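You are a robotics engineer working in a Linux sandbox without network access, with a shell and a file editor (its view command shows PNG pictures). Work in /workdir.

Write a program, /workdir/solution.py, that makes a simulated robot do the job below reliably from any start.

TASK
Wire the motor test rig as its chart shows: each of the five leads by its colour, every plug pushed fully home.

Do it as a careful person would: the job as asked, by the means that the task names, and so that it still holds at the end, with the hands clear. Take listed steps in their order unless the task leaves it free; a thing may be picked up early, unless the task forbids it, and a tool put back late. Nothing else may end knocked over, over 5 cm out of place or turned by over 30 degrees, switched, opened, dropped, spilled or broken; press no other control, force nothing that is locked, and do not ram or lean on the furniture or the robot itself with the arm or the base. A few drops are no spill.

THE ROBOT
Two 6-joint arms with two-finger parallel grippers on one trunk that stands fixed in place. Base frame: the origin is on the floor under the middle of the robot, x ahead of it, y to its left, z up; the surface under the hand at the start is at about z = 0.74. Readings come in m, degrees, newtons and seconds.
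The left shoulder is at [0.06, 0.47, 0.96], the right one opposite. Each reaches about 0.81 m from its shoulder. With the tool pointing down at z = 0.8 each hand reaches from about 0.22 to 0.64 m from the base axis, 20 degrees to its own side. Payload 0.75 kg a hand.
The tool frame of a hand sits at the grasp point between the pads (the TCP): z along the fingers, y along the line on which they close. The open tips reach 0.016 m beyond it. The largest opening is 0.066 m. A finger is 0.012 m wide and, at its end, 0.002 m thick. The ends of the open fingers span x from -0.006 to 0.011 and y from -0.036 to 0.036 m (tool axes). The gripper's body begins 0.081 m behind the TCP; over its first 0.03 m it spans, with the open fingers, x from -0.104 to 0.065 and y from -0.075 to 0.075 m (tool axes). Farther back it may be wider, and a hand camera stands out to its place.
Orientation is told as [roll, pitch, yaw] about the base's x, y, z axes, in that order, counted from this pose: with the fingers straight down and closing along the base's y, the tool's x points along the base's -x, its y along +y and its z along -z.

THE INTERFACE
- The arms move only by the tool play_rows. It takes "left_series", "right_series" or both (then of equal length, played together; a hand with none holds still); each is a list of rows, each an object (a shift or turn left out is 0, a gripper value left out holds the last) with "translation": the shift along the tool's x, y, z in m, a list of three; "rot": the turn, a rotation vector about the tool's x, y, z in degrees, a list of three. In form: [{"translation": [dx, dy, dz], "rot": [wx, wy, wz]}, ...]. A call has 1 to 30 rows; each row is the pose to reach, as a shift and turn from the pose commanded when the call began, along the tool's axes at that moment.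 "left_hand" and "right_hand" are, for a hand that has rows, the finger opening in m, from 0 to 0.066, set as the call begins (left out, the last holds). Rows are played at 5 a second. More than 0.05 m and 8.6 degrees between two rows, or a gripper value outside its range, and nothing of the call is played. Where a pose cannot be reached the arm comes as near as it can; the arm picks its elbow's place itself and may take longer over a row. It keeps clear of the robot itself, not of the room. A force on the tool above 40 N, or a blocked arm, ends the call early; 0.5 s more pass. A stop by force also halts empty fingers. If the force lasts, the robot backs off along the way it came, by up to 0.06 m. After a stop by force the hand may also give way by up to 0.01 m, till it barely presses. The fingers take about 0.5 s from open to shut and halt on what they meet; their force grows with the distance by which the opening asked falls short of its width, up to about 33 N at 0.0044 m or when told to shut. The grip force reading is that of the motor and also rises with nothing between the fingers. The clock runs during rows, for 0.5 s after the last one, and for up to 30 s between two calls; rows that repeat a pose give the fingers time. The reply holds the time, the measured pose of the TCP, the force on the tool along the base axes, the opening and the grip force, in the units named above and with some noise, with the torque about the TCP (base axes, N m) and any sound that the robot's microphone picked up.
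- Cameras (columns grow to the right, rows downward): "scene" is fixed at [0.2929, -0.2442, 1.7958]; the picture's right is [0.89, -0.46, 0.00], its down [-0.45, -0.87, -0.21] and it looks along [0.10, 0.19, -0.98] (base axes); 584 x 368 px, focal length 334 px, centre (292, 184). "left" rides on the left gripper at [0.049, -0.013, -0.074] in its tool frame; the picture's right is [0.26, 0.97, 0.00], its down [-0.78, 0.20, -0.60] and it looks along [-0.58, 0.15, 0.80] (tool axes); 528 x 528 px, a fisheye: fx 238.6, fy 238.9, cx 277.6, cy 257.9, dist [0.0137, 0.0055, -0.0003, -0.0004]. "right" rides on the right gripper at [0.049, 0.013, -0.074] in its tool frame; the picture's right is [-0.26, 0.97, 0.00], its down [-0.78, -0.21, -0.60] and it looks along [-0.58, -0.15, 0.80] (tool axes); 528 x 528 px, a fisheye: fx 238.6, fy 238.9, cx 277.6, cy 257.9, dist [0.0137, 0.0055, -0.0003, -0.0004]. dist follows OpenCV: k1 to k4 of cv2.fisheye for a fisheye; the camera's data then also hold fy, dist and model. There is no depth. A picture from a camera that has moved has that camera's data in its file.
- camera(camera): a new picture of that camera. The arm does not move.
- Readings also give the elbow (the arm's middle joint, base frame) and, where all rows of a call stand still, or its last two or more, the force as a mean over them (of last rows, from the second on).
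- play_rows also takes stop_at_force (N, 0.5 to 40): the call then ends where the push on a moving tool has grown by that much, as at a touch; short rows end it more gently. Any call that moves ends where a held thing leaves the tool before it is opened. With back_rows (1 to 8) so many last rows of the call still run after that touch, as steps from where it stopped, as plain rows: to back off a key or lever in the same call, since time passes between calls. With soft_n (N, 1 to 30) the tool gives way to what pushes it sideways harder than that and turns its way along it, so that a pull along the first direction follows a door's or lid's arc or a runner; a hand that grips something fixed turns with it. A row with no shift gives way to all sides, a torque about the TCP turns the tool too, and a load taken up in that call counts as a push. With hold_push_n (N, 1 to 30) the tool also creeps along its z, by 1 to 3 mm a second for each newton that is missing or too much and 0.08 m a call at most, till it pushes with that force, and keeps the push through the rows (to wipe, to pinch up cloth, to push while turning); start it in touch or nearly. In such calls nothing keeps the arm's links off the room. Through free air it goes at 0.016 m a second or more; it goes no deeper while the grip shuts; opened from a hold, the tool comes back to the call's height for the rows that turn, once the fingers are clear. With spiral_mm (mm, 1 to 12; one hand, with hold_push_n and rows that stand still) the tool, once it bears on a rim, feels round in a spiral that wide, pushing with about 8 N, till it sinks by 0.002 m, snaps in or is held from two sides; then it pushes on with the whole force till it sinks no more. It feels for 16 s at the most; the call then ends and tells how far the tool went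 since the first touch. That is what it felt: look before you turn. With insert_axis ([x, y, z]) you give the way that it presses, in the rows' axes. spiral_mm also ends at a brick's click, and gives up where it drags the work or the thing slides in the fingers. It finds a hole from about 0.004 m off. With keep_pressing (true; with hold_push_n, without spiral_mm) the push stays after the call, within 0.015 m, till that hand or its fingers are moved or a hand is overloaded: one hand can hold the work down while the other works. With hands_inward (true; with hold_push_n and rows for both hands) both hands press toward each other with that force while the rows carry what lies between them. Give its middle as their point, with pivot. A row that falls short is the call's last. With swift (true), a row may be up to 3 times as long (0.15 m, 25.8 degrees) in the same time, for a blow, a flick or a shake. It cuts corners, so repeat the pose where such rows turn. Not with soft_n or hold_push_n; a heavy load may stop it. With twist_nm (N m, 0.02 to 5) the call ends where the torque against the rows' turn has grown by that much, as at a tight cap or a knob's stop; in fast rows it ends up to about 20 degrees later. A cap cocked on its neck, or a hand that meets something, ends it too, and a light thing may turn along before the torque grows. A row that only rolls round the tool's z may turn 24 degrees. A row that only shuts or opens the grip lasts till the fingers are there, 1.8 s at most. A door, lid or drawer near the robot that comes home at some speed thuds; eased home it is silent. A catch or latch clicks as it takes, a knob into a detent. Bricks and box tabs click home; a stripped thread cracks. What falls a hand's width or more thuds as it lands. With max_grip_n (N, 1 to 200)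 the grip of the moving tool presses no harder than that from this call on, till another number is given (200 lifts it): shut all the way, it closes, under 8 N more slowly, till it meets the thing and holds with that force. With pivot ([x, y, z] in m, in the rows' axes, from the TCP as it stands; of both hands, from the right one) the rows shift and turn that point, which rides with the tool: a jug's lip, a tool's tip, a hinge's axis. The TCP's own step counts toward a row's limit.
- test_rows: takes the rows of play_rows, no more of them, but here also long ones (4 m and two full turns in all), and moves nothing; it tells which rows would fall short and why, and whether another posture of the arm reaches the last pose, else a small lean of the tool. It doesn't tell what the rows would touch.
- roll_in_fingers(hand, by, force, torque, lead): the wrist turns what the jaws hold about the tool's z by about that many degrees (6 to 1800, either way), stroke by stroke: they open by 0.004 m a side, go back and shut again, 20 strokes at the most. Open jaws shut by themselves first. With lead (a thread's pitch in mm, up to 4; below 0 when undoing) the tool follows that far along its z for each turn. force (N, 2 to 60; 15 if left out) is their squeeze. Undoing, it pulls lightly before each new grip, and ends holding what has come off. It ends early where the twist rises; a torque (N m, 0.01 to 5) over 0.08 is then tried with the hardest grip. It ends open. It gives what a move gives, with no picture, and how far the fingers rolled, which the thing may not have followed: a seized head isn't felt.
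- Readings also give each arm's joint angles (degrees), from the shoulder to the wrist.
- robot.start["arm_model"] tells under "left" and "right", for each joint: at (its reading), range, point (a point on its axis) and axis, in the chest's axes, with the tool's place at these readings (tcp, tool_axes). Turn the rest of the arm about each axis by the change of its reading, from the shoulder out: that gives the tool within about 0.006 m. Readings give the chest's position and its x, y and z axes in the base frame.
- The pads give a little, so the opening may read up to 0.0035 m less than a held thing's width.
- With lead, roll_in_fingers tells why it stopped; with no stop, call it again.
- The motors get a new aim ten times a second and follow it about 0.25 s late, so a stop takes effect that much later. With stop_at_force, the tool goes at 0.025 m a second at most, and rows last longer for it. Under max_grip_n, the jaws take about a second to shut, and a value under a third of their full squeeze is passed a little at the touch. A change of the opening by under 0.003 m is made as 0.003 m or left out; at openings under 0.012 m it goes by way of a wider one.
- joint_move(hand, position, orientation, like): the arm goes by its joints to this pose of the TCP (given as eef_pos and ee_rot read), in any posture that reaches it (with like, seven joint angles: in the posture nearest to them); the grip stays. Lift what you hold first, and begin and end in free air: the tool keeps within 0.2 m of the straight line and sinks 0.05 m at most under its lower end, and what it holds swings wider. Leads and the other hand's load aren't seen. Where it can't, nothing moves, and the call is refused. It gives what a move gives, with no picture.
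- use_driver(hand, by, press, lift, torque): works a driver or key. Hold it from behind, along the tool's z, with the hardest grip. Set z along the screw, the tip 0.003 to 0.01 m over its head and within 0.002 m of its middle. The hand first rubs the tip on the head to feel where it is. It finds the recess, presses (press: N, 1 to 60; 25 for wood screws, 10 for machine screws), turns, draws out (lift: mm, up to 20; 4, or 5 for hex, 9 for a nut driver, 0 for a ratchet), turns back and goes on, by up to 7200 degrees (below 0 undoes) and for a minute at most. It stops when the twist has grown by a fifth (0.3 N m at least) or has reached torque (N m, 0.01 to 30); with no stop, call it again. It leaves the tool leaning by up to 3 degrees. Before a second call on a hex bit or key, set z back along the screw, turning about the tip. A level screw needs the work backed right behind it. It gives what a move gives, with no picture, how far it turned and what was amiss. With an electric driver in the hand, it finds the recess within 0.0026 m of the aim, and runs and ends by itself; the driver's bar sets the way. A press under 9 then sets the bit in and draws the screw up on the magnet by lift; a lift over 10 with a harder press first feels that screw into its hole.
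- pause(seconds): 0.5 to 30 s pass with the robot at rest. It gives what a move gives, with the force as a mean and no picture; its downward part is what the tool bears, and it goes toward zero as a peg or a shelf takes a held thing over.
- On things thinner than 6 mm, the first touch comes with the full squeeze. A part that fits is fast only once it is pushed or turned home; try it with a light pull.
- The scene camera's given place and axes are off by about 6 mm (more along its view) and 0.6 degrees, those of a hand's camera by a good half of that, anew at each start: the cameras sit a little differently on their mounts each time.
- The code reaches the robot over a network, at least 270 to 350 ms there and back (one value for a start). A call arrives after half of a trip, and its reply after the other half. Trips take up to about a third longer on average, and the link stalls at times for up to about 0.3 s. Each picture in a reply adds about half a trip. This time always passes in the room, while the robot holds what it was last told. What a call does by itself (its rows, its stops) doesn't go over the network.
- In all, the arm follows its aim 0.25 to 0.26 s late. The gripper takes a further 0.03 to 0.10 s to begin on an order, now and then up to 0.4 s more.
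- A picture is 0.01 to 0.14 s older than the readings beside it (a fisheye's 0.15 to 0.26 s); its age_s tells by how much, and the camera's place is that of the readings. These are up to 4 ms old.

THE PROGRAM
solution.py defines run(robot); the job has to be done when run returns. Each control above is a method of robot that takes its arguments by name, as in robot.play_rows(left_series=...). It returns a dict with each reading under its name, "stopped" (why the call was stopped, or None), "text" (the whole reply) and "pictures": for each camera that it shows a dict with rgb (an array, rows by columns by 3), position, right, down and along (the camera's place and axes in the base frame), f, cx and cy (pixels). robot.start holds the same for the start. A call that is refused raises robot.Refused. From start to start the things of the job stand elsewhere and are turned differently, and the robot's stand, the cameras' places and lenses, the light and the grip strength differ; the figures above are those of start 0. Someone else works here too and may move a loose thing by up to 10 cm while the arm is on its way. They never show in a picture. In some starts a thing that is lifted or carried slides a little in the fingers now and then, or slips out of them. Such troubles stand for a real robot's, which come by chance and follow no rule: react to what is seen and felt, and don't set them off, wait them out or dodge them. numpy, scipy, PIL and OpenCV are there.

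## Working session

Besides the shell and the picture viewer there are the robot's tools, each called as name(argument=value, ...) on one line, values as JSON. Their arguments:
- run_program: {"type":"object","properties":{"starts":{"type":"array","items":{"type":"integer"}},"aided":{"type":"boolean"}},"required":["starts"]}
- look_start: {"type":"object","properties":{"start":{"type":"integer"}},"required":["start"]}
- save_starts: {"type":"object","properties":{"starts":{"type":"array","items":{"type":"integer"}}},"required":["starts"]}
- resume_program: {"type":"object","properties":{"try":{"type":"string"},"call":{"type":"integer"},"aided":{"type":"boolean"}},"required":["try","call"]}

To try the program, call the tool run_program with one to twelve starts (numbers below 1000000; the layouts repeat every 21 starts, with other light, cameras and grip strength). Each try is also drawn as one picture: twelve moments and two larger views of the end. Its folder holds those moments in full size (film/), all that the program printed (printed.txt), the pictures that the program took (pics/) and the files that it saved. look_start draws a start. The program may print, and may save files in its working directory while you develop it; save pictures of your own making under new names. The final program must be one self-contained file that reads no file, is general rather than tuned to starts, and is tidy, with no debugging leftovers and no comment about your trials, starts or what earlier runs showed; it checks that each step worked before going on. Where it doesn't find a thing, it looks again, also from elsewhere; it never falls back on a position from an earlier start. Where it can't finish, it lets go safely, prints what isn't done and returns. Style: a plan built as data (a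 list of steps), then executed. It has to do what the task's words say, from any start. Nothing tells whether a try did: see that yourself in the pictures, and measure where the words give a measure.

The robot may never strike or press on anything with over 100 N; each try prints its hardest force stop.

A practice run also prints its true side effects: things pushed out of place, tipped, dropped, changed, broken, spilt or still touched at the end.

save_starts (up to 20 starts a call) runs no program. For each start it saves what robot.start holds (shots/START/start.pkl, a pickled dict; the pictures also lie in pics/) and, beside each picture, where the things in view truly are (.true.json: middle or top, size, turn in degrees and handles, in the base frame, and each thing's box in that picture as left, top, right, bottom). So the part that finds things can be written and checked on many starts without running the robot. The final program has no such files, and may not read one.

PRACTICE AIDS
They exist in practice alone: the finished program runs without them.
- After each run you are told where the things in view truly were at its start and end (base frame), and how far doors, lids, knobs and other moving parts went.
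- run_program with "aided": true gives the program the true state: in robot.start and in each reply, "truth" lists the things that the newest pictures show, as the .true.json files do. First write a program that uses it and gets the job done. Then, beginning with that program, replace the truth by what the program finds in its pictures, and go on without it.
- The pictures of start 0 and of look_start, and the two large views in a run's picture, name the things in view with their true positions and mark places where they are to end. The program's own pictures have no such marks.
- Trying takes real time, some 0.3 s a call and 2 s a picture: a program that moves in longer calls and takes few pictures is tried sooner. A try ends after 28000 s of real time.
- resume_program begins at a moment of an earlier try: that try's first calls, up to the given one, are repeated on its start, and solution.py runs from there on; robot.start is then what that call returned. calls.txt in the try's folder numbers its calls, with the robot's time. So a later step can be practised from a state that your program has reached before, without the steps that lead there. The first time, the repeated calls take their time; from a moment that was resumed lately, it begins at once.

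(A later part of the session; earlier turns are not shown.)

```bash
cd /workdir; cat dev/parts/50_job.py; cat dev/logger.py dev/lk.py dev/core.py
```

```text
# ---------------------------------------------------------------- grips

FINGERTIP = np.array([0.0096, 0, 0.016])
PIN_LENGTH = PIN_TIP - BODY_END
TILTS, ROLLS = np.radians([30, 25, 35, 20, 40, 45, 15, 50]), np.radians([0, 6, 12, 18, 24])
STANDOFF = 0.02

# ahead: of the body's middle; raised: the fingertips' height over the plug's underside.
Grip = namedtuple("Grip", "tilt ahead raised opening", defaults=(-0.002, 0.0012, 0.026))


def tool_on(plug, grip):
    """The tool's pose for this grip on a plug."""
    R = tool_axes(heading(plug), grip.tilt + np.arcsin(plug.R[2, 0]))
    return Pose(plug.p + grip.ahead * plug.R[:, 0] + [0, 0, grip.raised - LYING_Z] - R @ FINGERTIP, R)


def held_by(grip):
    """A plug's pose in the tool frame for this grip."""
    plug = lying(0, 0, 0)
    return tool_on(plug, grip).inverse() @ plug


def plug_at(socket, depth, roll=0.0):
    """A plug in line with a socket, its pin this deep inside."""
    return Pose([SOCKET_X - PIN_TIP + depth, SOCKET_Y[socket], SOCKET_Z], about_x(roll))


def crowding(view, colours, plug, grip):
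    """The share of the fingers' way that other leads take up."""
    reach = grip.opening / 2 + 0.003
    along, out, side = np.meshgrid(np.linspace(-0.003, 0.005, 6), np.linspace(0.0075, reach, 9), [1, -1])
    places = lying(*plug.p[:2], heading(plug)).apply(
        np.stack([along + grip.ahead, out * side, np.full_like(out, -0.003)], -1).reshape(-1, 3))
    pixels = view.project(places)
    own = cv2.convexHull(view.project(plug.apply(PLUG_BODY * [1.1, 1.2, 1.2])).astype(np.float32))
    beside = np.array([cv2.pointPolygonTest(own, (float(u), float(v)), False) < 0 for u, v in pixels])
    taken = sample(sum(colours.share[colour] for colour in CHART).astype(np.float32), pixels[None])[0]
    return float(np.mean(taken[beside])) if beside.any() else 0.0


# ---------------------------------------------------------------- the job

Step = namedtuple("Step", "action args tries", defaults=((), 0))


class Job:
    """What is known of the rig and the leads, and the actions that the plan's steps name."""

    def __init__(self, robot):
        self.robot, self.calibration = robot, Calibration()
        self.arms = {hand: Arm(robot, hand, self.calibration) for hand in HANDS}
        self.loose = {colour: [] for colour in CHART}
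        self.seated = {}
        self.cluttered = np.zeros(MAT.shape[:2], bool)

    # ------------------------------------------------------------ looking

    def look(self, arm, holding=False):
        """Take a picture and note the loose plugs in it."""
        view = arm.look()
        colours = Colours(view.rgb)
        if holding:
            return view, colours, []
        leads, clear = leads_on_mat(view, colours)
        self.cluttered[clear] = leads[clear]
        sightings = [s for s in find_plugs(view, colours) if not self.is_seated_plug(view, s)]
        for sighting in sightings:
            others = [s for s in self.loose[sighting.colour] if np.linalg.norm(s.pose.p - sighting.pose.p) > 0.015]
            self.loose[sighting.colour] = others + [sighting]
        return view, colours, sightings

    def is_seated_plug(self, view, sighting):
        ray = unit(sighting.pose.p - view.pose.p)
        return any(np.linalg.norm(np.cross(plug_at(socket, PIN_LENGTH).p - view.pose.p, ray)) < 0.012
                   for socket, colour in self.seated.items() if colour == sighting.colour)

    def own_side(self, hand, x, y, z, yaw, tilt, roll=0):
        """A pose given for the left hand, mirrored for the right one."""
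        side = SIDE[hand]
        return Pose([x, y * side, z], tool_axes(*np.radians([yaw * side, tilt, roll * side])))

    def rest_pose(self, hand):
        return self.calibration.base() @ self.own_side(hand, 0.33, 0.35, 0.96, 0, 10)

    def take(self, hand):
        """This hand's arm, once the other one is out of its way."""
        for other in HANDS:
            if other != hand:
                self.park(other)
        return self.arms[hand]

    def park(self, hand):
        arm, rest = self.arms[hand], self.rest_pose(hand)
        if np.linalg.norm(arm.pose.p - rest.p) > 0.04:
            arm.travel(rest)

    def ready(self, hand):
        self.arms[hand].jump(self.rest_pose(hand))

    def calibrate(self, hand):
        """Find the camera's seat on the hand, then the rig, from as many viewpoints as it takes."""
        arm, pending, sighted, mount = self.take(hand), [], 0, None
        for viewpoint in CALIBRATION_VIEWS:
            pose = self.own_side(hand, *viewpoint)
            if arm.strain(pose) == np.inf:
                continue
            arm.travel(pose, opening=0.066)
            pending.append(arm.photograph())
            if mount is None and len(pending) > 1:
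                mount = fit_mount([view for view, _ in pending], arm.given_mount, arm.opening)
            if mount is not None:
                arm.mount = mount
                sighted += sum(arm.sight(view, q) for view, q in pending)
                pending = []
            if sighted >= 3:
                return
        raise Setback(f"the {hand} camera can't make out " + ("its fingers" if mount is None else "the rig"))

    def survey(self, hand, viewpoints):
        arm = self.take(hand)
        for viewpoint in viewpoints:
            pose = self.own_side(hand, *viewpoint)
            if arm.strain(pose) < np.inf:
                arm.travel(pose, opening=0.066)
                self.look(arm)

    def search(self, colour):
        """Look over the mat, from more and more places, until a loose plug of this colour shows."""
        near_first = sorted(HANDS, key=lambda hand: -SIDE[hand] * sum(SOCKET_Y[list(sockets_of(colour))]))
        for viewpoints in (SURVEY_VIEWS, FURTHER_VIEWS):
            for hand in near_first:
                if not self.loose[colour]:
                    self.survey(hand, viewpoints)
        if not self.loose[colour]:
            raise Setback(f"no loose {colour} plug is in sight")

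    # ------------------------------------------------------------ choosing

    def best_roll(self, arm, socket, held):
        """The roll about the pin with which an arm reaches a socket most easily: (cost, roll)."""
        def cost(roll):
            poses = (plug_at(socket, depth, roll) @ held.inverse() for depth in (PIN_LENGTH, -STANDOFF))
            return max(arm.strain(pose) for pose in poses) + (roll / 0.3) ** 2

        return min((cost(roll), roll) for roll in np.r_[ROLLS, -ROLLS[1:3]] * -SIDE[arm.hand])

    def pick_cost(self, arm, plug, tilt):
        tool = tool_on(plug, Grip(tilt))
        return max(arm.strain(tool), arm.strain(tool.shifted([0, 0, 0.05])))

    def direct_way(self, plug, socket):
        """The easiest (cost, hand, tilt) for taking a plug straight to a socket."""
        ways = [(np.inf, None, None)]
        for hand, arm in self.arms.items():
            for tilt in TILTS:
                cost = ((tilt - TILTS[0]) / 0.22) ** 2 + self.pick_cost(arm, plug, tilt)
                if cost < ways[-1][0]:
                    cost += self.best_roll(arm, socket, held_by(Grip(tilt)))[0]
                    ways += [(cost, hand, tilt)] * bool(cost < ways[-1][0])
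        return ways[-1]

    def relay_way(self, plug):
        """The easiest (cost, hand, tilt) for just moving a plug across the mat."""
        return min((((tilt - 0.3) / 0.4) ** 2 + self.pick_cost(arm, plug, tilt), hand, tilt)
                   for hand, arm in self.arms.items() for tilt in np.radians(np.arange(-20, 51, 10)))

    def relay_spot(self, arm, held, socket):
        """A clear place where this arm can lay a plug down and one of the arms can take it to its socket."""
        room = cv2.distanceTransform(np.uint8(~self.cluttered), cv2.DIST_L2, 5) * MAT_CELL
        spots = MAT[50:-35:10, ::10].reshape(-1, 3)
        cost = np.hypot(spots[:, 0] + 0.13, spots[:, 1] - SOCKET_Y[socket])
        cost += 8 * np.maximum(0.035 - room[50:-35:10, ::10].ravel(), 0)
        for x, y, _ in spots[np.argsort(cost)]:
            for yaw in np.radians([0, -20, 20]):
                spot = lying(x, y, yaw)
                if arm.strain(spot @ held.inverse()) < 1.5 and self.direct_way(spot, socket)[0] < EASY_WAY - 1:
                    return spot
        raise Setback("there is no place to lay the plug down")

    def choose_plug(self, colour, socket):
        """Of a lead's two loose plugs the left one goes to the left socket."""
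        if not self.loose[colour]:
            self.search(colour)
        free = [s for s in sockets_of(colour) if s not in self.seated]
        likely = sorted(self.loose[colour], key=lambda s: -s.score)[:len(free)]
        likely.sort(key=lambda s: -s.pose.p[1])
        return likely[min(free.index(socket), len(likely) - 1)].pose

    def forget(self, colour, plug):
        self.loose[colour] = [s for s in self.loose[colour] if np.linalg.norm(s.pose.p - plug.p) > 0.015]

    # ------------------------------------------------------------ handling a plug

    def plug_in(self, colour, socket, tries):
        """Bring a plug of this colour to a socket, by way of the mat if one grip won't do."""
        for _ in range(8):
            plug = self.choose_plug(colour, socket)
            cost, hand, tilt = self.direct_way(plug, socket)
            direct = cost < EASY_WAY
            if not direct:
                cost, hand, tilt = self.relay_way(plug)
            if cost == np.inf:
                self.forget(colour, plug)
                continue
            arm = self.take(hand)
            held = self.pick(arm, colour, plug, tilt, patient=tries == 0)
            if held is None:
                continue
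            if direct and self.best_roll(arm, socket, held)[0] < np.inf:
                self.insert(arm, colour, socket, held)
                return
            self.lay_down(arm, colour, held, self.relay_spot(arm, held, socket))
        raise Setback("the plug couldn't be picked up")

    def sight_plug(self, arm, colour, plug):
        """Look at a plug from above it; None if it isn't as expected."""
        self.forget(colour, plug)
        view, colours, sightings = self.look(arm)
        for sighting in sightings:
            step = plug.step_to(sighting.pose)
            if sighting.colour == colour and np.linalg.norm(step[:2]) < 0.015 and abs(step[5]) < 0.25:
                return view, colours, sighting.pose
        return None

    def pick(self, arm, colour, plug, tilt, patient):
        """Take a plug off the mat: its pose in the tool frame, or None if it needs a new look."""
        arm.travel(tool_on(plug, Grip(tilt)).shifted([0, 0, 0.05]), opening=0.044)
        first = self.sight_plug(arm, colour, plug)
        if first is None:
            return None
        view, colours, plug = first
        grips = [Grip(tilt, ahead, opening=opening) for ahead in (-0.002, -0.005, 0.001, -0.008) for opening in (0.026, 0.02)]
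        costs = [crowding(view, colours, plug, g) + 3 * abs(g.ahead + 0.002) + 2 * (0.026 - g.opening) for g in grips]
        grip = grips[np.argmin(costs)]
        if min(costs) > 0.2 and patient:
            raise Setback("another lead lies in the way")
        arm.glide(tool_on(plug, grip).shifted([0, 0, 0.017]), opening=grip.opening)
        view, colours, _ = self.look(arm, holding=True)
        plug, agreement = fit_plug([first[:2], (view, colours)], colour, plug, (0.004, 0.004, 0.003, 0.1, 0.08, 0.1))
        if agreement < 0.3:
            return None
        for raised in (grip.raised, 0.005):
            tool = tool_on(plug, grip._replace(raised=raised))
            arm.glide(tool, 0.004)
            arm.grip(0)
            if 0.0095 < arm.opening < 0.0122:
                break
            arm.grip(grip.opening)
        else:
            arm.glide(tool.shifted([0, 0, 0.03]))
            return None
        self.forget(colour, plug)
        held = squared(arm.pose.inverse() @ plug)
        arm.glide(arm.pose.shifted([-0.005, 0, 0.04]), 0.012)
        return held

    def lay_down(self, arm, colour, held, spot):
        tool = spot @ held.inverse()
        arm.travel(tool.shifted([0, 0, 0.012]))
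        arm.glide(tool.shifted([0, 0, 0.001]), 0.004)
        arm.grip(0.024)
        arm.glide(tool.shifted([0, 0, 0.05]), 0.012)
        self.loose[colour].append(Sighting(colour, spot, 1))

    def insert(self, arm, colour, socket, held):
        """Line the pin up with the socket, feel it in and push it home."""
        roll = self.best_roll(arm, socket, held)[1]
        anchor, spread = held, (0.003, 0.0003, 0.0005, 0.005, 0.06, 0.005)

        def tool(depth):
            return plug_at(socket, depth, roll) @ held.inverse()

        def tip():
            return (arm.pose @ held).apply([PIN_TIP, 0, 0]) - [SOCKET_X, SOCKET_Y[socket], SOCKET_Z]

        arm.travel(tool(-STANDOFF - 0.005))
        for _ in range(8):
            arm.glide(tool(-STANDOFF + 0.004), 0.004)
            view = arm.look()
            held, agreement = fit_held_plug(view.at(arm.mount), colour, anchor, arm.opening, spread)
            if arm.opening < 0.008 or agreement < 0.25:
                raise Setback("the plug has slipped")
            arm.glide(tool(-0.008), 0.003)
            arm.glide(tool(-0.002), 0.003)
            arm.glide(tool(0.003), 0.003)
            if tip()[0] < 0.002:
                arm.press(tool(0.003), held.apply([PIN_TIP, 0, 0]), 2)
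            if tip()[0] > 0.002:
                arm.press(tool(0.006), held.apply([PIN_TIP, 0, 0]), 3)
            if tip()[0] > 0.004:
                break
            arm.glide(tool(-STANDOFF - 0.005))
        else:
            raise Setback("the pin doesn't find the hole")
        arm.snapped = False
        for force in (8, 13, 17, 21, 25, 29):
            arm.press(tool(min(tip()[0] + 0.003, PIN_LENGTH)), held.apply([PIN_TIP, 0, 0]), force)
            if arm.snapped:
                break
        arm.press(tool(PIN_LENGTH), held.p, 0, rows=4)
        arm.grip(0.021)
        arm.glide(arm.pose.shifted(about_x(roll) @ [-0.012, 0, 0.03]))
        if not arm.snapped:
            raise Setback("the plug didn't snap home")
        self.seated[socket] = colour
        self.look(arm)

    def recover(self):
        """Let go of whatever is held, low over the mat, and bring the arms back in step."""
        for arm in self.arms.values():
            if arm.opening < 0.016:
                arm.grip(0.026)
            if not arm.in_step:
                arm.glide(arm.pose.shifted([-0.02, 0, 0.06]))
                arm.jump(arm.pose.shifted([0, 0, 0.02]))


def squared(held):
    """A held plug lies flat between the pads."""
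    return Pose(held.p * [1, 0, 1], about_y(np.arctan2(-held.R[2, 0], held.R[0, 0])))


def sockets_of(colour):
    return tuple(SOCKETS.index(name) for name in CHART[colour])


# Viewpoints of the left hand: x, y, z, yaw, tilt and roll.
CALIBRATION_VIEWS = ((-0.14, 0.14, 0.17, 0, 45, -15), (-0.12, 0.2, 0.15, -15, 30, 0), (-0.08, 0.12, 0.11, 10, 40, 0),
                     (-0.1, 0.25, 0.13, -25, 40, 10), (-0.16, 0.1, 0.12, 20, 50, 0), (-0.09, 0.18, 0.1, 0, 35, 0))
SURVEY_VIEWS = ((-0.03, 0.1, 0.18, -10, 36), (-0.06, 0.3, 0.18, 0, 25))
FURTHER_VIEWS = ((-0.15, 0.36, 0.16, 0, 10), (-0.05, 0.2, 0.13, 30, 25), (-0.14, 0.16, 0.16, 0, 20), (-0.08, 0.04, 0.14, -35, 36))
EASY_WAY = 7


def wiring_steps(job):
    """One step for each plug; those that lie nearest to the rig go first, before leads hang over them."""
    def distance(colour, socket):
        return -job.choose_plug(colour, socket).p[0] if job.loose[colour] else np.inf

    pairs = [(colour, socket) for colour in CHART for socket in sockets_of(colour)]
    return [Step("plug_in", pair) for pair in sorted(pairs, key=lambda pair: distance(*pair))]


def execute(job, plan):
    """Do the steps in turn; one that fails goes to the back. Returns those that never worked."""
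    queue, failed = deque(plan), []
    while queue:
        step = queue.popleft()
        try:
            getattr(job, step.action)(*step.args, *[step.tries] * (step.action == "plug_in"))
        except Setback as setback:
            print(f"{step.action} {step.args}: {setback}")
            job.recover()
            (queue if step.tries < 3 else failed).append(step._replace(tries=step.tries + 1))
    return failed


def run(robot):
    job = Job(robot)
    preparation = ([Step("ready", (hand,)) for hand in HANDS]
                   + [step for hand in HANDS for step in (Step("calibrate", (hand,)), Step("survey", (hand, SURVEY_VIEWS)))])
    execute(job, preparation)
    print(execute(job, wiring_steps(job)))
    execute(job, [Step("park", (hand,)) for hand in HANDS])


# ---- development logger
import pickle as _pk, time as _time, sys as _sys, traceback as _tb
_L = open('log.txt', 'w'); _S = dict(n=0, truth=None, clock=0, job=None, looks=[], pic=None, last=None)
np.set_printoptions(precision=1, suppress=True, linewidth=200)
def _log(*a): print(f"{_S['n']:3d} {_S['clock']:5.0f}", *a, file=_L, flush=True)
def _pp(P): return f"{P.p*1000} y{np.degrees(heading(P)):.0f} p{np.degrees(np.arcsin(P.R[2,0])):.1f} r{np.degrees(np.arcsin(P.R[2,1])):.0f}"
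class _Spy:
    def __init__(s, r): s.r = r; s.start = r.start; s.Refused = r.Refused
    def __getattr__(s, k):
        def f(**kw):
            r = getattr(s.r, k)(**kw); _S['n'] += 1; _S['clock'] = r.get('clock', _S['clock']); _S['last'] = r
            if 'truth' in r: _S['truth'] = r['truth']
            ex = [l for l in r['text'].split('\n') if not l.startswith(('left', 'right', 'chest', 'clock', 'head', 'taken', 'stops so'))]
            if ex: _log('      !!', ex)
            return r
        return f
def _wrap(owner, name, after, before=None):
    old = owner[name] if isinstance(owner, dict) else getattr(owner, name)
    def new(*a, **k):
        if before: before(*a, **k)
        r = old(*a, **k)
        if after: after(r, *a, **k)
        return r
    if isinstance(owner, dict): owner[name] = new
    else: setattr(owner, name, new)
def _err(arm, pose):
    e = pose.step_to(arm.pose); return f"err {e[:3]*1000} {np.degrees(e[3:])} dq {' '.join('%.2f' % v for v in np.degrees(arm.q-arm.command))} F {arm.force}"
def _looked(v, arm):
    _S['looks'].append(dict(n=_S['n'], hand=arm.hand, pic={k: x for k, x in v.picture.items() if k != 'rgb'}, jpg=cv2.imencode('.png', v.rgb)[1], p=v.pose.p, R=v.pose.R, tp=arm.pose.p, tR=arm.pose.R, q=arm.q,
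                            truth=_S['truth'], rig=arm.calibration.values[:4] + Calibration.RIG_GUESS, opening=arm.opening))
    t = [t for t in _S['truth'] or [] if 'plug' in t['name']]
    if t:
        t = min(t, key=lambda t: np.linalg.norm(arm.calibration.base().apply(t['centre']) - arm.pose.p))
        _log('      true', t['name'][:6], arm.calibration.base().apply(t['centre']) * 1000, t['centre'], t['yaw'] - 90, t['tilt'])
_wrap(Arm, 'look', _looked)
def _sight_before(arm, v, q): _S['before'] = arm.calibration.pose(arm.hand, q)
def _sight_after(r, arm, v, q):
    e = _S['before'].step_to(arm.calibration.pose(arm.hand, q)); _log('    sight', arm.hand, r, e[:3] * 1000, np.degrees(e[3:]))
_wrap(Arm, 'sight', _sight_after, _sight_before)
_wrap(Arm, 'travel', lambda r, a, p, **k: _log('  travel', a.hand, p.p * 1000, _err(a, p)))
_wrap(Arm, 'glide', lambda r, a, p, *x, **k: _log('  glide', p.p * 1000, _err(a, p)))
_wrap(Arm, 'press', lambda r, a, p, pt, f, **k: _log('  press', f, 'x', round(p.apply(pt)[0] * 1000, 1), 'tip', a.pose.apply(pt) * 1000, _err(a, p)))
_wrap(Arm, 'grip', lambda r, a, o, **k: _log('  grip', o, a.opening, a.pose.p * 1000))
_wrap(Job, 'look', lambda r, j, a, **k: r[2] and _log('    saw', *[f"{s.colour} {_pp(s.pose)} {s.score:.2f};" for s in r[2]]))
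_wrap(Job, 'plug_in', None, lambda j, *a: _log('PLUG_IN', *a))
_wrap(Job, 'pick', lambda r, *a, **k: _log(' picked', r and _pp(Pose([0, 0, 0], DOWN) @ r)), lambda j, a, c, p, t, **k: _log(' pick', a.hand, c, _pp(p), 'tilt', round(np.degrees(t))))
_wrap(Job, 'lay_down', None, lambda j, a, c, h, s: _log(' lay_down', _pp(s)))
_wrap(Job, 'insert', lambda r, *a: _log(' inserted'), lambda j, a, c, s, h: _log(' insert', s, 'y', SOCKET_Y[s], 'roll', np.degrees(j.best_roll(a, s, h)[1]).round()))
_wrap(Job, 'recover', None, lambda j: _log('RECOVER', repr(_sys.exception())))
_wrap(globals(), 'fit_mount', lambda r, v, m, o: _log('mount', r and m.step_to(r) * 1000))
def _held_after(r, v, c, g, o, s):
    d = g.inverse() @ r[0]; _log('    held', _pp(d), 'tip', (d.apply([PIN_TIP, 0, 0]) - [PIN_TIP, 0, 0]) * 1000, round(r[1], 2), o)
    _S['looks'][-1].update(colour=c, anchor=(g.p, g.R), held=(r[0].p, r[0].R))
_wrap(globals(), 'fit_held_plug', _held_after)
_run = run
def run(robot):
    t = _time.time()
    try: _run(_Spy(robot))
    finally:
        _log('real', round(_time.time() - t), 'cpu', round(_time.process_time())); _pk.dump(_S['looks'], open('looks.pkl', 'wb'))
from core import *
def looks(run):
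    L=pickle.load(open(f'/workdir/runs/{run}/looks.pkl','rb'))
    for l in L:
        l['T']=Pose(l['tp'],l['tR'])
    return L
def view(l):
    p=dict(l['pic']); p['rgb']=cv2.imdecode(l['jpg'],1); return View(p,Pose(l['p'],l['R']))
def crop(v,c,w,h,z,g=0.7):
    M=np.array([[z,0,-z*(c[0]-w/2)+(z-1)/2],[0,z,-z*(c[1]-h/2)+(z-1)/2]],float)
    im=cv2.warpAffine(v.rgb,M,(int(w*z),int(h*z)),flags=cv2.INTER_CUBIC); return (255*(im/190).clip(0,1)**g).astype(np.uint8),M
def dots(im,M,px,col=(255,255,0)):
    for p in px: cv2.circle(im,tuple((M@np.r_[p,1]).round().astype(int)),1,col,-1)
def heldpic(l,z=3):
    v=view(l); im,M=crop(v,v.project(l['T'].apply([0.008,0,0.012]))+[0,-5],80,110,z)
    if 'held' in l:
        P=l['T']@Pose(*l['held']); dots(im,M,v.project(P.apply(np.vstack([plug_outline(v,P).points[::3],[PIN_TIP,0,0]]))))
    cv2.putText(im,str(l['n']),(5,20),0,0.6,(255,255,0),2); return im
def true_plug(l,origin):
    P=l['T']@Pose(*l['anchor'])
    t=min((t for t in l['truth'] if t['name']==l['colour']+' test plug'),key=lambda t:np.linalg.norm(np.array(t['centre'])-origin-P.p))
    return np.array(t['centre'])-origin,t['yaw']-90,t['tilt']-90
import glob as _g
for _f in sorted(_g.glob('/workdir/dev/parts/*.py')): exec(compile(open(_f).read(),_f,'exec'))
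import pickle, json, time, sys
np.set_printoptions(precision=4,suppress=True,linewidth=180)
def save(n,im): cv2.imwrite('/workdir/v/'+n+'.png',np.ascontiguousarray(im[...,::-1] if im.ndim==3 else im))
def grid(ims,n):
    ims=list(ims)
    while len(ims)%n: ims.append(np.zeros_like(ims[0]))
    return np.vstack([np.hstack(ims[i:i+n]) for i in range(0,len(ims),n)])
def loadpic(f):
    f=f.replace('.png',''); d=json.load(open(f+'.json')); d['rgb']=cv2.imread(f+'.png')[...,::-1].copy(); return d
```

```bash
cd /workdir; cat dev/t7.py; ls runs/008_start2 | head -30; sed -n 1,170p runs/008_start2/log.txt | cut -c1-210
```

```text
from lk import *
L=looks('008_start2'); O=np.array([0.543,0.022,0.740]); groups={}
for l in L:
    if 'held' in l: groups.setdefault(tuple(l['anchor'][0]),[]).append(l)
for g in groups.values():
    rows=[]
    for l in g:
        c,yaw,pitch=true_plug(l,O); A=l['T']@Pose(*l['anchor']); H=l['T']@Pose(*l['held'])
        pa,ph=(np.degrees(np.arcsin(P.R[2,0])) for P in (A,H))
        rows.append(np.r_[(A.p-c)*1000,pa-pitch,(H.p-c)*1000,ph-pitch,(H.p[2]-c[2])*1000+27*np.radians(ph-pitch),np.degrees(heading(H))-yaw])
    rows=np.array(rows); tilt=np.degrees(np.arctan2(Pose(*g[0]['anchor']).R[2,0],-Pose(*g[0]['anchor']).R[0,0]))
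    print(g[0]['n'],g[0]['hand'][0],g[0]['colour'][:3],'tilt %.0f'%tilt,len(g),'anchor-true first',rows[0,:4].round(1),'| fit-true mean',rows[:,4:].mean(0).round(1),'sd',rows[:,[4,6,7,8]].std(0).round(1))
calls.txt
film
film.png
log.txt
looks.pkl
pics
printed.txt
solution.py
  3     8   travel left [-140.  140.  170.] err [-0.7 -0.7  0.9] [-0.1  0.2  0.1] dq -0.01 0.15 0.64 1.02 0.42 -0.70 F [-1.9  3.   0.9]
  5    12   travel left [-120.  200.  150.] err [ 0.1 -0.1  0.5] [-0.3  0.1  0.1] dq 0.13 1.46 0.79 0.11 0.25 0.11 F [ 0.3 -0.6 -2.6]
  6    12 mount [ 6.3  0.4 -2.7  1.9  0.6  3.1]
  6    12     sight left True [-13.4 -12.5  -4.7] [-1.4  2.6  2. ]
  6    12     sight left True [ 1.6 -1.9  1.9] [-0.7 -0.5 -0.1]
  7    17   travel left [-80. 120. 110.] err [-0.8  0.   0.2] [-0.1  0.2 -0.1] dq -0.11 0.09 0.94 0.59 -0.32 -0.39 F [-2.1  3.1  1.1]
  8    17     sight left True [-0.1  0.3 -1. ] [-0.  -0.2  0.1]
  9    20   travel left [-30. 100. 180.] err [ 0.2  0.6 -0.2] [-0.1  0.3  0.4] dq 0.12 2.11 0.66 0.10 0.57 0.25 F [ 0.6 -0.5 -2.1]
 10    20     sight left True [-0.1  1.   1.3] [-0.1  0.2 -0.1]
 10    20       true red te [-45.  108.9   5.8] [0.494, 0.12, 0.746] -1.0 90
 10    20     saw red [-48.1  98.7   6.1] y-1 p-0.2 r5 0.92; red [-46.1 187.1   6. ] y-1 p-0.2 r1 0.89;
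 11    24   travel left [-60. 300. 180.] err [-1.1 -0.  -0.2] [-0.1 -0.1  0. ] dq 0.25 1.38 0.31 -0.28 0.05 0.38 F [ 3.3 -1.9 -1.4]
 12    24     sight left True [-0.7 -0.5  0.5] [-0.3  0.   0. ]
 12    24       true black  [-69.7 299.4   6.2] [0.471, 0.312, 0.746] 18.0 90
 12    24     saw red [-48.1  98.2   6. ] y-2 p-0.1 r0 0.79; red [-46.2 186.1   6. ] y-3 p-0.3 r-1 0.73;
 13    27   travel left [-211.3  335.3  220.2] err [-1.3 -0.4  0.3] [-0.1 -0.   0.1] dq 0.02 0.73 0.13 -0.14 -0.18 0.43 F [ 3.2 -1.8 -0.2]
 14    32   travel right [-140. -140.  170.] err [ 0.5  0.2 -0.1] [0.2 0.2 0. ] dq -0.30 0.23 0.75 0.63 -0.03 -0.40 F [-1.4 -2.5  0.9]
 16    36   travel right [-120. -200.  150.] err [1.3 1.3 1.7] [ 0.7 -0.2 -0.1] dq 0.07 1.47 0.75 -0.07 -0.20 0.32 F [ 1.2  1.4 -1.7]
 17    36 mount [ 4.3 -1.3 -3.6 -1.4 -2.2 -0.5]
 17    36     sight right True [-10.4   3.2   5. ] [-0.8 -1.5  2.3]
 17    36     sight right True [ 0.8 -0.3 -0.9] [-0.3 -0.2 -0.3]
 18    40   travel right [ -80. -120.  110.] err [-0.3 -0.4 -0.3] [-0.  -0.1  0.2] dq -0.11 0.16 1.08 0.12 -0.43 -0.08 F [-2.2 -3.3  0.9]
 19    40     sight right True [-0.5 -0.9 -0.9] [-0.1 -0.3 -0. ]
 20    43   travel right [ -30. -100.  180.] err [-0.8  0.2  1.9] [ 0.2 -0.1 -0.1] dq 0.29 1.92 0.89 -0.24 0.42 0.44 F [ 0.7  0.4 -2. ]
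 21    43     sight right True [ 0.1 -0.1  0.1] [0.  0.1 0.1]
 21    43       true yellow [-118.7 -118.9    6.6] [0.424, -0.101, 0.746] -17.0 90
 21    43 PLUG_IN red 2 0
 22    48   travel right [-212.3 -368.   220.6] err [-1.5 -0.2 -1.4] [-0.2  0.2  0.2] dq 0.34 0.95 0.26 -0.28 -0.26 0.16 F [ 3.3  1.6 -0.1]
 22    48  pick left red [-46.2 186.1   6. ] y-3 p-0.3 r-1 tilt 30
 23    52   travel left [-47.8 186.1  69.8] err [ 1.1  0.4 -0.1] [0.1 0.1 0.1] dq -0.21 0.41 -0.37 0.62 0.62 -0.50 F [ 1.1 -0.2  1.9]
 24    52     sight left True [ 1.  -0.5  0.1] [-0. -0. -0.]
 24    52       true red te [-47.1 190.3   5.9] [0.496, 0.208, 0.746] -1.0 90
 24    52     saw red [-48.   98.6   6.1] y-1 p0.2 r1 0.76; red [-46.2 186.7   6.3] y-1 p0.1 r-4 0.87; black [-71.  288.5   6.4] y17 p0.7 r-0 0.97;
 25    55   glide [-47.9 186.7  37.2] err [ 0.1  0.9 -1.2] [ 0.4  0.2 -0.2] dq -0.16 0.44 -0.18 0.50 0.56 -0.69 F [0.5 0.4 1.6]
 26    55     sight left True [-0.   0.6 -0.4] [-0.1 -0.  -0.1]
 26    55       true red te [-47.5 190.8   5.7] [0.496, 0.208, 0.746] -1.0 90
 27    57   glide [-47.2 186.7  20.7] err [0.8 1.  0.5] [ 0.1 -0.1  0. ] dq 0.10 0.28 0.84 -0.51 -0.19 0.35 F [-2.3  2.   1.4]
 28    59   grip 0 0.0109 [-46.2 187.3  21.3]
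 29    60   glide [-51.2 187.3  61.3] err [-1.6  0.6 -1.1] [ 0.1  0.1 -0.1] dq -0.11 1.86 0.25 -0.38 -0.37 0.29 F [ 3.7 -2.5 -2.8]
 29    60  picked [ -6.8   0.  -12.8] y0 p-30.1 r0
 29    60  insert 2 y 0.207 roll -0.0
 30    63   travel left [-53.4 207.   62.5] err [0.7 1.4 1.1] [-0.1 -0.3  0.4] dq 0.04 0.12 0.26 -0.28 0.38 0.59 F [ 0.7 -0.6  0.1]
 31    65   glide [-44.4 207.   62.5] err [-0.5 -0.8 -0.3] [-0.4  0.   0.2] dq 0.18 0.30 0.90 -0.23 -0.53 0.53 F [-3.4  2.   1.2]
 32    65     sight left True [-0.1 -0.7  0.1] [ 0.1 -0.   0.1]
 32    65       true red te [-44.4 210.8  41.5] [0.499, 0.228, 0.782] 0.0 107
 32    65     held [ 3.3 -0.7 -0.5] y0 p-2.1 r0 tip [ 3.3 -0.6 -1.5] 0.21 0.0109
 32    65 RECOVER Setback('the plug has slipped')
 33    67   grip 0.026 0.026 [-45.7 206.1  62.3]
 33    67 PLUG_IN red 3 0
 33    67  pick left red [-48.   98.6   6.1] y-1 p0.2 r1 tilt 30
 34    70   travel left [-49.7  98.6  69.9] err [ 0.3 -0.6  0.8] [-0.3 -0.  -0.1] dq -0.19 0.21 0.07 0.66 0.21 -0.64 F [ 1.1 -0.7  2.4]
 35    70     sight left True [ 0.4  0.3 -0.2] [ 0.  -0.1  0. ]
 35    70       true red te [-49.4 102.6   5.3] [0.494, 0.12, 0.746] -1.0 90
 35    70     saw red [-48.3  98.6   6.3] y-2 p-0.0 r-4 0.93; red [-40.1 204.7   6. ] y5 p-0.2 r0 0.79;
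 36    72   glide [-50.   98.7  37.1] err [ 0.4 -0.5  0.7] [-0.3 -0.3  0.1] dq -0.09 0.21 0.25 -0.13 0.06 0.34 F [ 0.3 -0.5  1.8]
 37    72     sight left True [0.6 0.1 0.1] [0.  0.1 0. ]
 37    72       true red te [-49.6 102.4   4.9] [0.494, 0.12, 0.746] -1.0 90
 38    75   glide [-51.   98.6  20.5] err [ 0.7  0.1 -0.6] [-0.1 -0.1  0.1] dq -0.17 0.39 0.08 0.05 0.17 0.11 F [ 0.5 -1.1  0.9]
 39    77   grip 0 0.0109 [-50.8  98.1  19.3]
 40    78   glide [-55.8  98.1  59.3] err [-0.4  0.3  1.1] [-0.1  0.2 -0.1] dq -0.22 1.84 0.28 0.11 -0.36 -0.08 F [ 2.  -4.  -3.1]
 40    78  picked [ -5.    0.  -11.7] y0 p-30.1 r0
 40    78  insert 3 y 0.14 roll -0.0
 41    81   travel left [-54.5 140.   60.7] err [ 1.7 -0.1  1. ] [-0.3 -0.1  0.2] dq 0.02 0.34 -0.02 0.23 0.16 0.03 F [ 0.6 -1.3  1. ]
 42    83   glide [-45.5 140.   60.7] err [ 0.2  1.  -0.5] [0.2 0.1 0.1] dq 0.10 0.38 0.80 -0.03 -0.11 0.06 F [-2.4  3.6  0.7]
 43    83     sight left True [-0.6  0.  -0. ] [-0.  -0.1 -0. ]
 43    83       true red te [-44.8 145.4  43.9] [0.499, 0.163, 0.785] 0.0 101
 43    83     held [-4.8 -0.7 -0.4] y0 p6.7 r-0 tip [-5.  -0.6  2.8] 0.63 0.0109
 44    86   glide [-31.2 140.7  60.6] err [-0.8  0.1  0.2] [-0.2  0.1  0.2] dq 0.14 0.21 1.05 0.07 -0.31 0.28 F [-3.7  2.9  0.3]
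 45    87   glide [-25.2 140.7  60.6] err [-2.5 -1.1 -1.7] [ 0.3  0.3 -0.1] dq 0.42 0.40 1.02 -0.04 -0.02 0.38 F [-6.2  3.2  1.8]
 46    89   glide [-20.2 140.7  60.6] err [-7.5 -2.7 -3. ] [ 0.5  0.8 -0.3] dq 1.00 0.32 1.46 0.14 0.40 0.48 F [-10.2   6.4   1.8]
 47    90   press 2 x 2.1 tip [ -5.4 136.8  44.4] err [-7.3 -3.2 -3.2] [ 0.6  1.1 -0.3] dq 1.58 0.60 1.33 0.98 1.17 0.15 F [-16.3   7.3   1.7]
 48    92   glide [-48.2 140.7  60.6] err [-0.4 -0.1  0.5] [-0.1 -0.1 -0.2] dq -0.17 1.77 0.44 0.14 -0.04 -0.16 F [ 2.9 -4.5 -2.9]
 49    94   glide [-39.2 140.7  60.6] err [2.6 0.2 1.8] [-0.1 -0.5 -0.4] dq 0.11 0.21 1.12 -0.31 -0.38 0.13 F [-3.2  2.6  0.2]
 50    94     sight left True [ 0.2 -0.1  0. ] [ 0. -0. -0.]
 50    94       true red te [-36.8 145.5  45.8] [0.507, 0.163, 0.787] 0.0 94
 50    94     held [-3.8 -0.5 -0.6] y0 p7.1 r0 tip [-4.  -0.5  2.7] 0.66 0.0109
 51    96   glide [-32.  140.5  60.9] err [ 1.3 -0.5  0.9] [ 0.1 -0.3 -0. ] dq 0.25 0.36 0.86 -0.51 -0.00 0.48 F [-3.1  4.1  1.6]
 52    97   glide [-26.  140.5  60.9] err [-1.  -0.7  0.3] [ 0.1 -0.3 -0. ] dq 0.45 0.18 1.27 -0.89 -0.22 1.00 F [-5.7  3.8  2.1]
 53    98   glide [-21.  140.5  60.9] err [-5.6 -1.   0.4] [-0.2  0.5  0.1] dq 0.69 -0.32 1.99 -0.00 -0.10 0.74 F [-12.8   8.    6.6]
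 54   100   press 2 x 2.1 tip [ -3.3 138.5  46.7] err [-5.3 -1.6 -0.9] [0.2 0.8 0.3] dq 1.54 0.08 1.57 0.62 0.85 0.83 F [-18.2   8.    7.8]
 55   102   glide [-49.  140.5  60.9] err [ 1.  -0.2 -0.6] [ 0.2  0.2 -0. ] dq -0.22 2.16 -0.20 0.32 0.51 -0.46 F [ 3.6 -3.2 -2.7]
 56   103   glide [-40.  140.5  60.9] err [ 2.1  1.7 -1.1] [ 0.1  0.  -0. ] dq 0.20 0.31 1.09 -0.24 -0.17 0.29 F [-3.8  2.9  1. ]
 57   103     sight left True [ 0.3 -0.1 -0. ] [-0.  0.  0.]
 57   103       true red te [-38.8 146.4  42.6] [0.505, 0.164, 0.784] 1.0 96
 57   103     held [-2.8 -0.4 -0.3] y0 p4.9 r-0 tip [-2.9 -0.2  2. ] 0.56 0.0109
 58   105   glide [-33.6 140.4  60.8] err [-0.4 -0.2 -0.6] [0.1 0.1 0.1] dq -0.15 0.32 -0.00 0.32 0.49 -0.22 F [ 0.9 -1.1  1.6]
 59   107   glide [-27.6 140.4  60.8] err [ 0.9 -0.2  0.4] [-0.   0.2 -0.2] dq 0.23 0.34 0.86 0.28 0.04 -0.26 F [-4.4  3.  -0.8]
 60   108   glide [-22.6 140.4  60.8] err [-2.8 -0.8 -1. ] [ 0.3  0.2 -0.4] dq 0.57 0.23 1.33 0.21 0.03 0.17 F [-8.2  4.8  3. ]
 61   110   press 2 x 2.1 tip [  0.1 138.8  47.1] err [-2.  -1.2 -0.8] [ 0.2  0.3 -0.1] dq 1.13 0.43 1.23 0.45 0.52 0.14 F [-8.3  2.7  1.4]
 62   112   glide [-50.6 140.4  60.8] err [-0.2 -0.4  0.1] [-0.1 -0.  -0.3] dq -0.19 1.91 0.20 0.40 0.11 -0.55 F [ 4.5 -3.7 -2.9]
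 63   113   glide [-41.6 140.4  60.8] err [1.7 0.1 1.4] [-0.4 -0.2 -0.1] dq 0.07 0.11 1.25 0.02 -0.50 0.05 F [-2.6  2.3  1.6]
 64   113     sight left True [-0.2 -0.1 -0. ] [-0. -0. -0.]
 64   113       true red te [-40.8 145.5  45.6] [0.503, 0.163, 0.787] 0.0 99
 64   113     held [-2.8 -0.3 -0.4] y0 p4.9 r-0 tip [-2.8 -0.2  1.9] 0.47 0.0109
 65   115   glide [-33.6 140.3  60.9] err [ 0.7  0.  -0.1] [ 0.1 -0.2  0.2] dq 0.22 0.29 1.13 -0.46 -0.18 0.67 F [-3.   3.   0.8]
 66   117   glide [-27.6 140.3  60.9] err [ 0.3 -1.1  0.3] [-0.2 -0.2 -0. ] dq 0.28 0.25 1.17 -0.45 -0.42 0.63 F [-3.1  3.7  0.8]
 67   118   glide [-22.6 140.3  60.9] err [-3.  -1.1 -0.9] [-0.1  0.4 -0.1] dq 0.43 0.13 1.45 0.19 -0.26 0.20 F [-7.7  4.2  0.3]
 68   120   press 2 x 2.1 tip [ -0.1 138.8  46.9] err [-2.1 -1.2 -0.9] [ 0.   0.6 -0. ] dq 1.05 0.36 1.26 1.05 0.31 -0.28 F [-9.3  3.9  2. ]
 69   122   glide [-50.6 140.3  60.9] err [ 0.2 -0.7 -0.8] [-0.  -0.1  0.3] dq -0.07 2.15 -0.01 -0.02 0.25 0.30 F [ 3.7 -4.6 -2.7]
 70   123   glide [-41.6 140.3  60.9] err [2.6 0.7 1.3] [-0.2 -0.3  0.1] dq 0.11 0.17 1.14 -0.30 -0.47 0.37 F [-2.5  3.1  1.1]
 71   123     sight left True [ 0.1 -0.   0.1] [-0.  0.  0.]
 71   123       true red te [-39.8 145.4  45.5] [0.504, 0.163, 0.787] 0.0 99
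 71   123     held [-3.8 -0.5 -0.4] y0 p7.6 r-0 tip [-4.1 -0.4  3.2] 0.55 0.0109
 72   126   glide [-31.9 140.5  60.6] err [ 0.6 -0.6  0.1] [0.2 0.1 0.2] dq 0.30 0.41 0.72 -0.28 0.16 0.54 F [-4.   1.8  0.5]
 73   127   glide [-25.9 140.5  60.6] err [-0.1 -1.   0.3] [-0.2  0.2  0.1] dq 0.26 0.38 0.76 0.24 0.39 0.24 F [-3.3  0.8  0.1]
 74   128   glide [-20.9 140.5  60.6] err [-4.5 -1.4  0.3] [0.3 0.4 0.1] dq 0.74 0.09 1.20 0.07 0.40 0.88 F [-11.3   6.1   5.7]
 75   130   press 2 x 2.1 tip [ -0.6 138.8  48.5] err [-2.6 -1.3  0.6] [ 0.2  0.3 -0. ] dq 1.15 0.19 1.18 0.43 0.70 0.36 F [-9.3  4.2  3.3]
 76   132   glide [-48.9 140.5  60.6] err [0.3 0.  0.6] [-0.1  0.1  0.4] dq -0.16 2.08 -0.14 0.34 0.53 -0.07 F [ 4.6 -3.6 -2. ]
 77   133   glide [-39.9 140.5  60.6] err [ 0.7 -0.7 -0.5] [-0.  -0.1  0.3] dq 0.32 0.43 0.77 -0.27 0.04 0.81 F [-3.5  3.2  1.4]
 78   133     sight left True [-0.1  0.2 -0.1] [-0. -0. -0.]
 78   133       true red te [-39.8 144.4  42.5] [0.504, 0.162, 0.784] 0.0 96
 78   133     held [-3.6 -0.4 -0.6] y0 p9.8 r-0 tip [-4.  -0.3  4. ] 0.83 0.0109
 79   135   glide [-31.6 140.4  60.7] err [1.2 1.1 0.4] [-0.2  0.1 -0.4] dq -0.02 0.21 1.03 0.32 -0.32 -0.42 F [-4.6  3.4 -0.4]
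 80   137   glide [-25.6 140.4  60.7] err [-0.8 -0.3 -0. ] [ 0.1  0.2 -0. ] dq 0.21 0.29 0.87 0.33 0.13 -0.22 F [-6.   3.6  2.2]
 81   138   glide [-20.6 140.4  60.7] err [-5.5 -0.7 -0. ] [0.4 0.6 0.3] dq 0.60 0.00 1.30 0.04 0.79 0.96 F [-13.6   8.4   6.9]
 82   140   press 2 x 2.1 tip [ -3.2 138.8  47.3] err [-5.1 -1.3 -0.5] [0.4 0.6 0.2] dq 1.21 0.08 1.47 0.46 1.11 0.84 F [-18.    7.5   7.7]
 83   141   glide [-48.6 140.4  60.7] err [-0.2 -0.4  1.1] [ 0.3 -0.  -0. ] dq 0.00 2.08 -0.26 -0.03 0.86 -0.01 F [ 4.5 -5.5 -2.1]
 84   143   glide [-39.6 140.4  60.7] err [ 0.7 -1.3 -0.4] [-0.  -0.3 -0.2] dq 0.25 0.31 0.94 -0.29 -0.04 0.54 F [-3.1  1.7  1.4]
 85   143     sight left True [-0.1 -0.1  0.1] [-0.  0.  0.]
 85   143       true red te [-40.7 143.4  43.5] [0.503, 0.161, 0.785] 0.0 96
 85   143     held [-3.3 -0.4 -0.6] y0 p8.4 r-0 tip [-3.6 -0.2  3.3] 0.68 0.0109
 86   145   glide [-32.2 140.4  60.9] err [ 1.7 -2.  -0.1] [-0.2 -0.  -0.2] dq 0.16 0.55 0.42 0.43 0.55 -0.50 F [-2.3  0.9  1.4]
 87   146   glide [-26.2 140.4  60.9] err [ 0.6 -0.4  0.6] [-0.3 -0.1 -0.2] dq 0.09 0.30 0.89 0.12 -0.12 0.06 F [-4.3  3.6  0.2]
 88   148   glide [-21.2 140.4  60.9] err [-3.1 -1.3 -0.4] [-0.2  0.2 -0.1] dq 0.36 0.10 1.36 0.28 -0.16 0.29 F [-8.1  5.7  3.6]
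 89   149   press 2 x 2.1 tip [ -0.1 138.5  47.6] err [-2.2 -1.5 -0.2] [ 0.1  0.3 -0.1] dq 0.96 0.32 1.12 0.79 0.44 0.10 F [-10.8   4.    3.4]
 90   151   glide [-49.2 140.4  60.9] err [-0.8  1.   0.1] [0.1 0.1 0.1] dq -0.07 1.96 0.00 0.26 0.73 -0.17 F [ 3.8 -3.7 -2.4]
 91   153   glide [-40.2 140.4  60.9] err [ 0.4 -0.4  0.8] [-0.1 -0.   0. ] dq 0.11 0.19 0.92 0.28 -0.01 0.16 F [-4.   3.5  0.8]
 92   153     sight left True [ 0.2  0.  -0.1] [-0.  -0.1 -0. ]
 92   153       true red te [-40.8 144.5  44.5] [0.503, 0.162, 0.786] 0.0 97
 92   153     held [-2.2 -0.5 -0.2] y0 p3.5 r-0 tip [-2.3 -0.3  1.5] 0.46 0.0109
 93   156   glide [-34.5 140.5  60.7] err [-0.1 -0.   0.3] [-0.4 -0.  -0. ] dq -0.17 1.86 0.19 0.52 0.21 -0.36 F [ 3.9 -3.3 -2.3]
 94   157   glide [-28.5 140.5  60.7] err [ 0.1 -1.3  0.3] [-0.  -0.3  0. ] dq 0.29 0.24 0.95 -0.26 -0.16 0.76 F [-3.2  3.6 -0.3]
 95   158   glide [-23.5 140.5  60.7] err [-3.4 -1.3 -1.3] [ 0.2 -0.  -0.4] dq 0.60 0.10 1.54 -0.29 -0.35 0.83 F [-5.5  2.8  0.7]
 96   160   press 2 x 2.1 tip [  0.2 138.7  45.7] err [-1.8 -1.1 -2.1] [ 0.4  0.4 -0.6] dq 1.13 0.46 1.19 0.81 0.10 -0.35 F [-9.2  3.5 -0.1]
 97   162   glide [-51.5 140.5  60.7] err [-0.9 -1.  -0.3] [-0.2 -0.2 -0.1] dq 0.03 1.82 0.34 0.01 0.06 0.23 F [ 3.2 -4.1 -2.9]
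 97   162 RECOVER Setback("the pin doesn't find the hole")
 98   163   grip 0.026 0.026 [-52.1 139.6  60.9]
 98   163 PLUG_IN yellow 5 0
 99   167   travel left [-214.2  332.1  218.5] err [ 1.2  0.3 -0.4] [ 0.4 -0.1 -0.5] dq 0.48 1.00 0.09 -0.42 -0.30 0.34 F [ 3.1 -2.2 -0.4]
100   171   travel right [ -30. -100.  180.] err [ 2.7  0.8 -1.3] [ 0.  -0.  -0.2] dq -0.25 0.85 0.02 0.43 0.48 -0.27 F [-2.7 -3.2  0. ]
101   171     sight right True [ 0.1 -0.   0.2] [ 0. -0. -0.]
101   171       true yellow [-119.3 -118.7    4.5] [0.424, -0.101, 0.746] -17.0 90
102   176   travel right [-212.8 -367.9  218.5] err [-0.9 -0.  -1.6] [-0.2  0.1  0.2] dq 0.34 1.09 0.16 -0.33 -0.31 0.23 F [ 2.9  1.8 -0.3]
103   180   travel left [-30. 100. 180.] err [ 0.9  1.2 -0.5] [-0.2 -0.   0. ] dq -0.26 0.12 1.34 0.29 -0.05 -0.18 F [-3.1  3.   0.6]
104   180     sight left True [-0.5  0.4  0.1] [ 0.   0.2 -0. ]
104   180       true red te [-46.8 142.7   4.2] [0.497, 0.16, 0.746] 12.0 90
104   180     saw red [-44.7 137.9   6. ] y11 p-0.2 r-3 0.86; red [-40.2 205.3   6. ] y2 p-0.3 r1 0.92;
105   184   travel left [-60. 300. 180.] err [1.7 2.3 0.4] [ 0.1 -0.2 -0.2] dq -0.01 1.40 0.15 0.07 0.10 -0.07 F [ 3.8 -2.1 -0.7]
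106   184     sight left True [-0.4 -0.3  0.4] [-0.2 -0.  -0. ]
106   184       true black  [-73.1 294.1   4.1] [0.471, 0.312, 0.746] 18.0 90
106   184     saw red [-44.9 137.2   6. ] y11 p-0.1 r-1 0.78; red [-40.3 204.4   6. ] y-1 p-0.4 r-1 0.80;
107   187   travel left [-214.1  331.8  218.1] err [-0.1  1.   0.7] [ 0.2 -0.1 -0.5] dq -0.15 0.58 0.26 -0.10 -0.18 -0.04 F [ 3.1 -1.4 -0.1]
108   189   travel right [-150. -360.  160.] err [ 0.8 -0.6  0.4] [ 0.2 -0.  -0. ] dq -0.04 0.25 0.72 0.05 0.30 -0.16 F [-2.8 -1.   0.3]
109   189     sight right True [ 0.2 -0.4 -0.3] [-0.2  0.1  0. ]
109   189       true blue t [-154.7 -353.3    4.1] [0.388, -0.335, 0.746] -27.0 90
109   189     saw yellow [-144.1 -205.1    6. ] y-17 p-0.4 r0 0.87; yellow [-117.8 -120.7    6. ] y-16 p-0.6 r-0 0.85; black [ -44.9 -473.6    6. ] y175 p-0.2 r1 0.63; blue [-154.  -355.8    5.9] y-26 p-0.2 r-1
110   194   travel right [ -50. -200.  130.] err [ 0.5 -1.2  0.5] [-0.1  0.2  0.1] dq 0.04 0.20 0.76 0.47 -0.09 -0.64 F [-3.  -2.5  0.2]
111   194     sight right True [ 0.1 -0.9 -0.6] [-0.2  0.   0. ]
111   194       true yellow [-145.7 -203.8    4.1] [0.398, -0.185, 0.746] -17.0 90
111   194     saw yellow [-143.8 -206.1    6.1] y-17 p0.1 r2 0.63; blue [-154.6 -356.5    6. ] y-28 p-0.4 r1 0.83; blue [-115.  -277.1    6.3] y-27 p-0.3 r1 0.95;
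112   198   travel right [-140. -160.  160.] err [-1.4 -0.9 -1.6] [0.2 0.1 0. ] dq -0.12 1.62 0.58 -0.14 -0.21 0.31 F [ 3.   3.8 -1.1]
113   198     sight right True [-0.3  0.2  0.3] [ 0.1  0.  -0. ]
113   198       true yellow [-145.6 -203.8    4.2] [0.398, -0.185, 0.746] -17.0 90
113   198     saw red [-45.2 138.7   5.9] y13 p-0.5 r-1 0.79; yellow [-144.3 -206.1    5.9] y-17 p-0.2 r-0 0.90; yellow [-117.9 -121.4    5.9] y-17 p-0.3 r1 0.92; black [  -2.  -289.2    6. ] y104 p-0.3 r0 0.59
114   201   travel right [-80. -40. 140.] err [-0.1  0.9 -0.1] [0.3 0.1 0.1] dq -0.17 0.27 0.84 0.28 -0.03 -0.17 F [-2.7 -3.4  0.5]
115   201     sight right True [-0.5  0.3  0.1] [ 0.2 -0.2  0. ]
115   201       true purple [-142.   -56.3    4.2] [0.402, -0.037, 0.746] -5.0 90
115   201     saw red [-45.  138.4   5.9] y15 p-0.4 r0 0.80; red [-40.3 206.3   5.9] y6 p-0.7 r-1 0.80; purple [-132.6   29.     6.1] y-5 p-0.3 r-0 0.72;
116   207   travel right [-213.6 -369.4  218.2] err [-0.6  0.2 -1.4] [-0.1  0.4 -0.1] dq 0.26 1.24 -0.07 -0.14 -0.04 0.29 F [ 2.9  1.7 -0.4]
116   207  pick left yellow [-117.9 -121.4    5.9] y-17 p-0.3 r1 tilt 50
```

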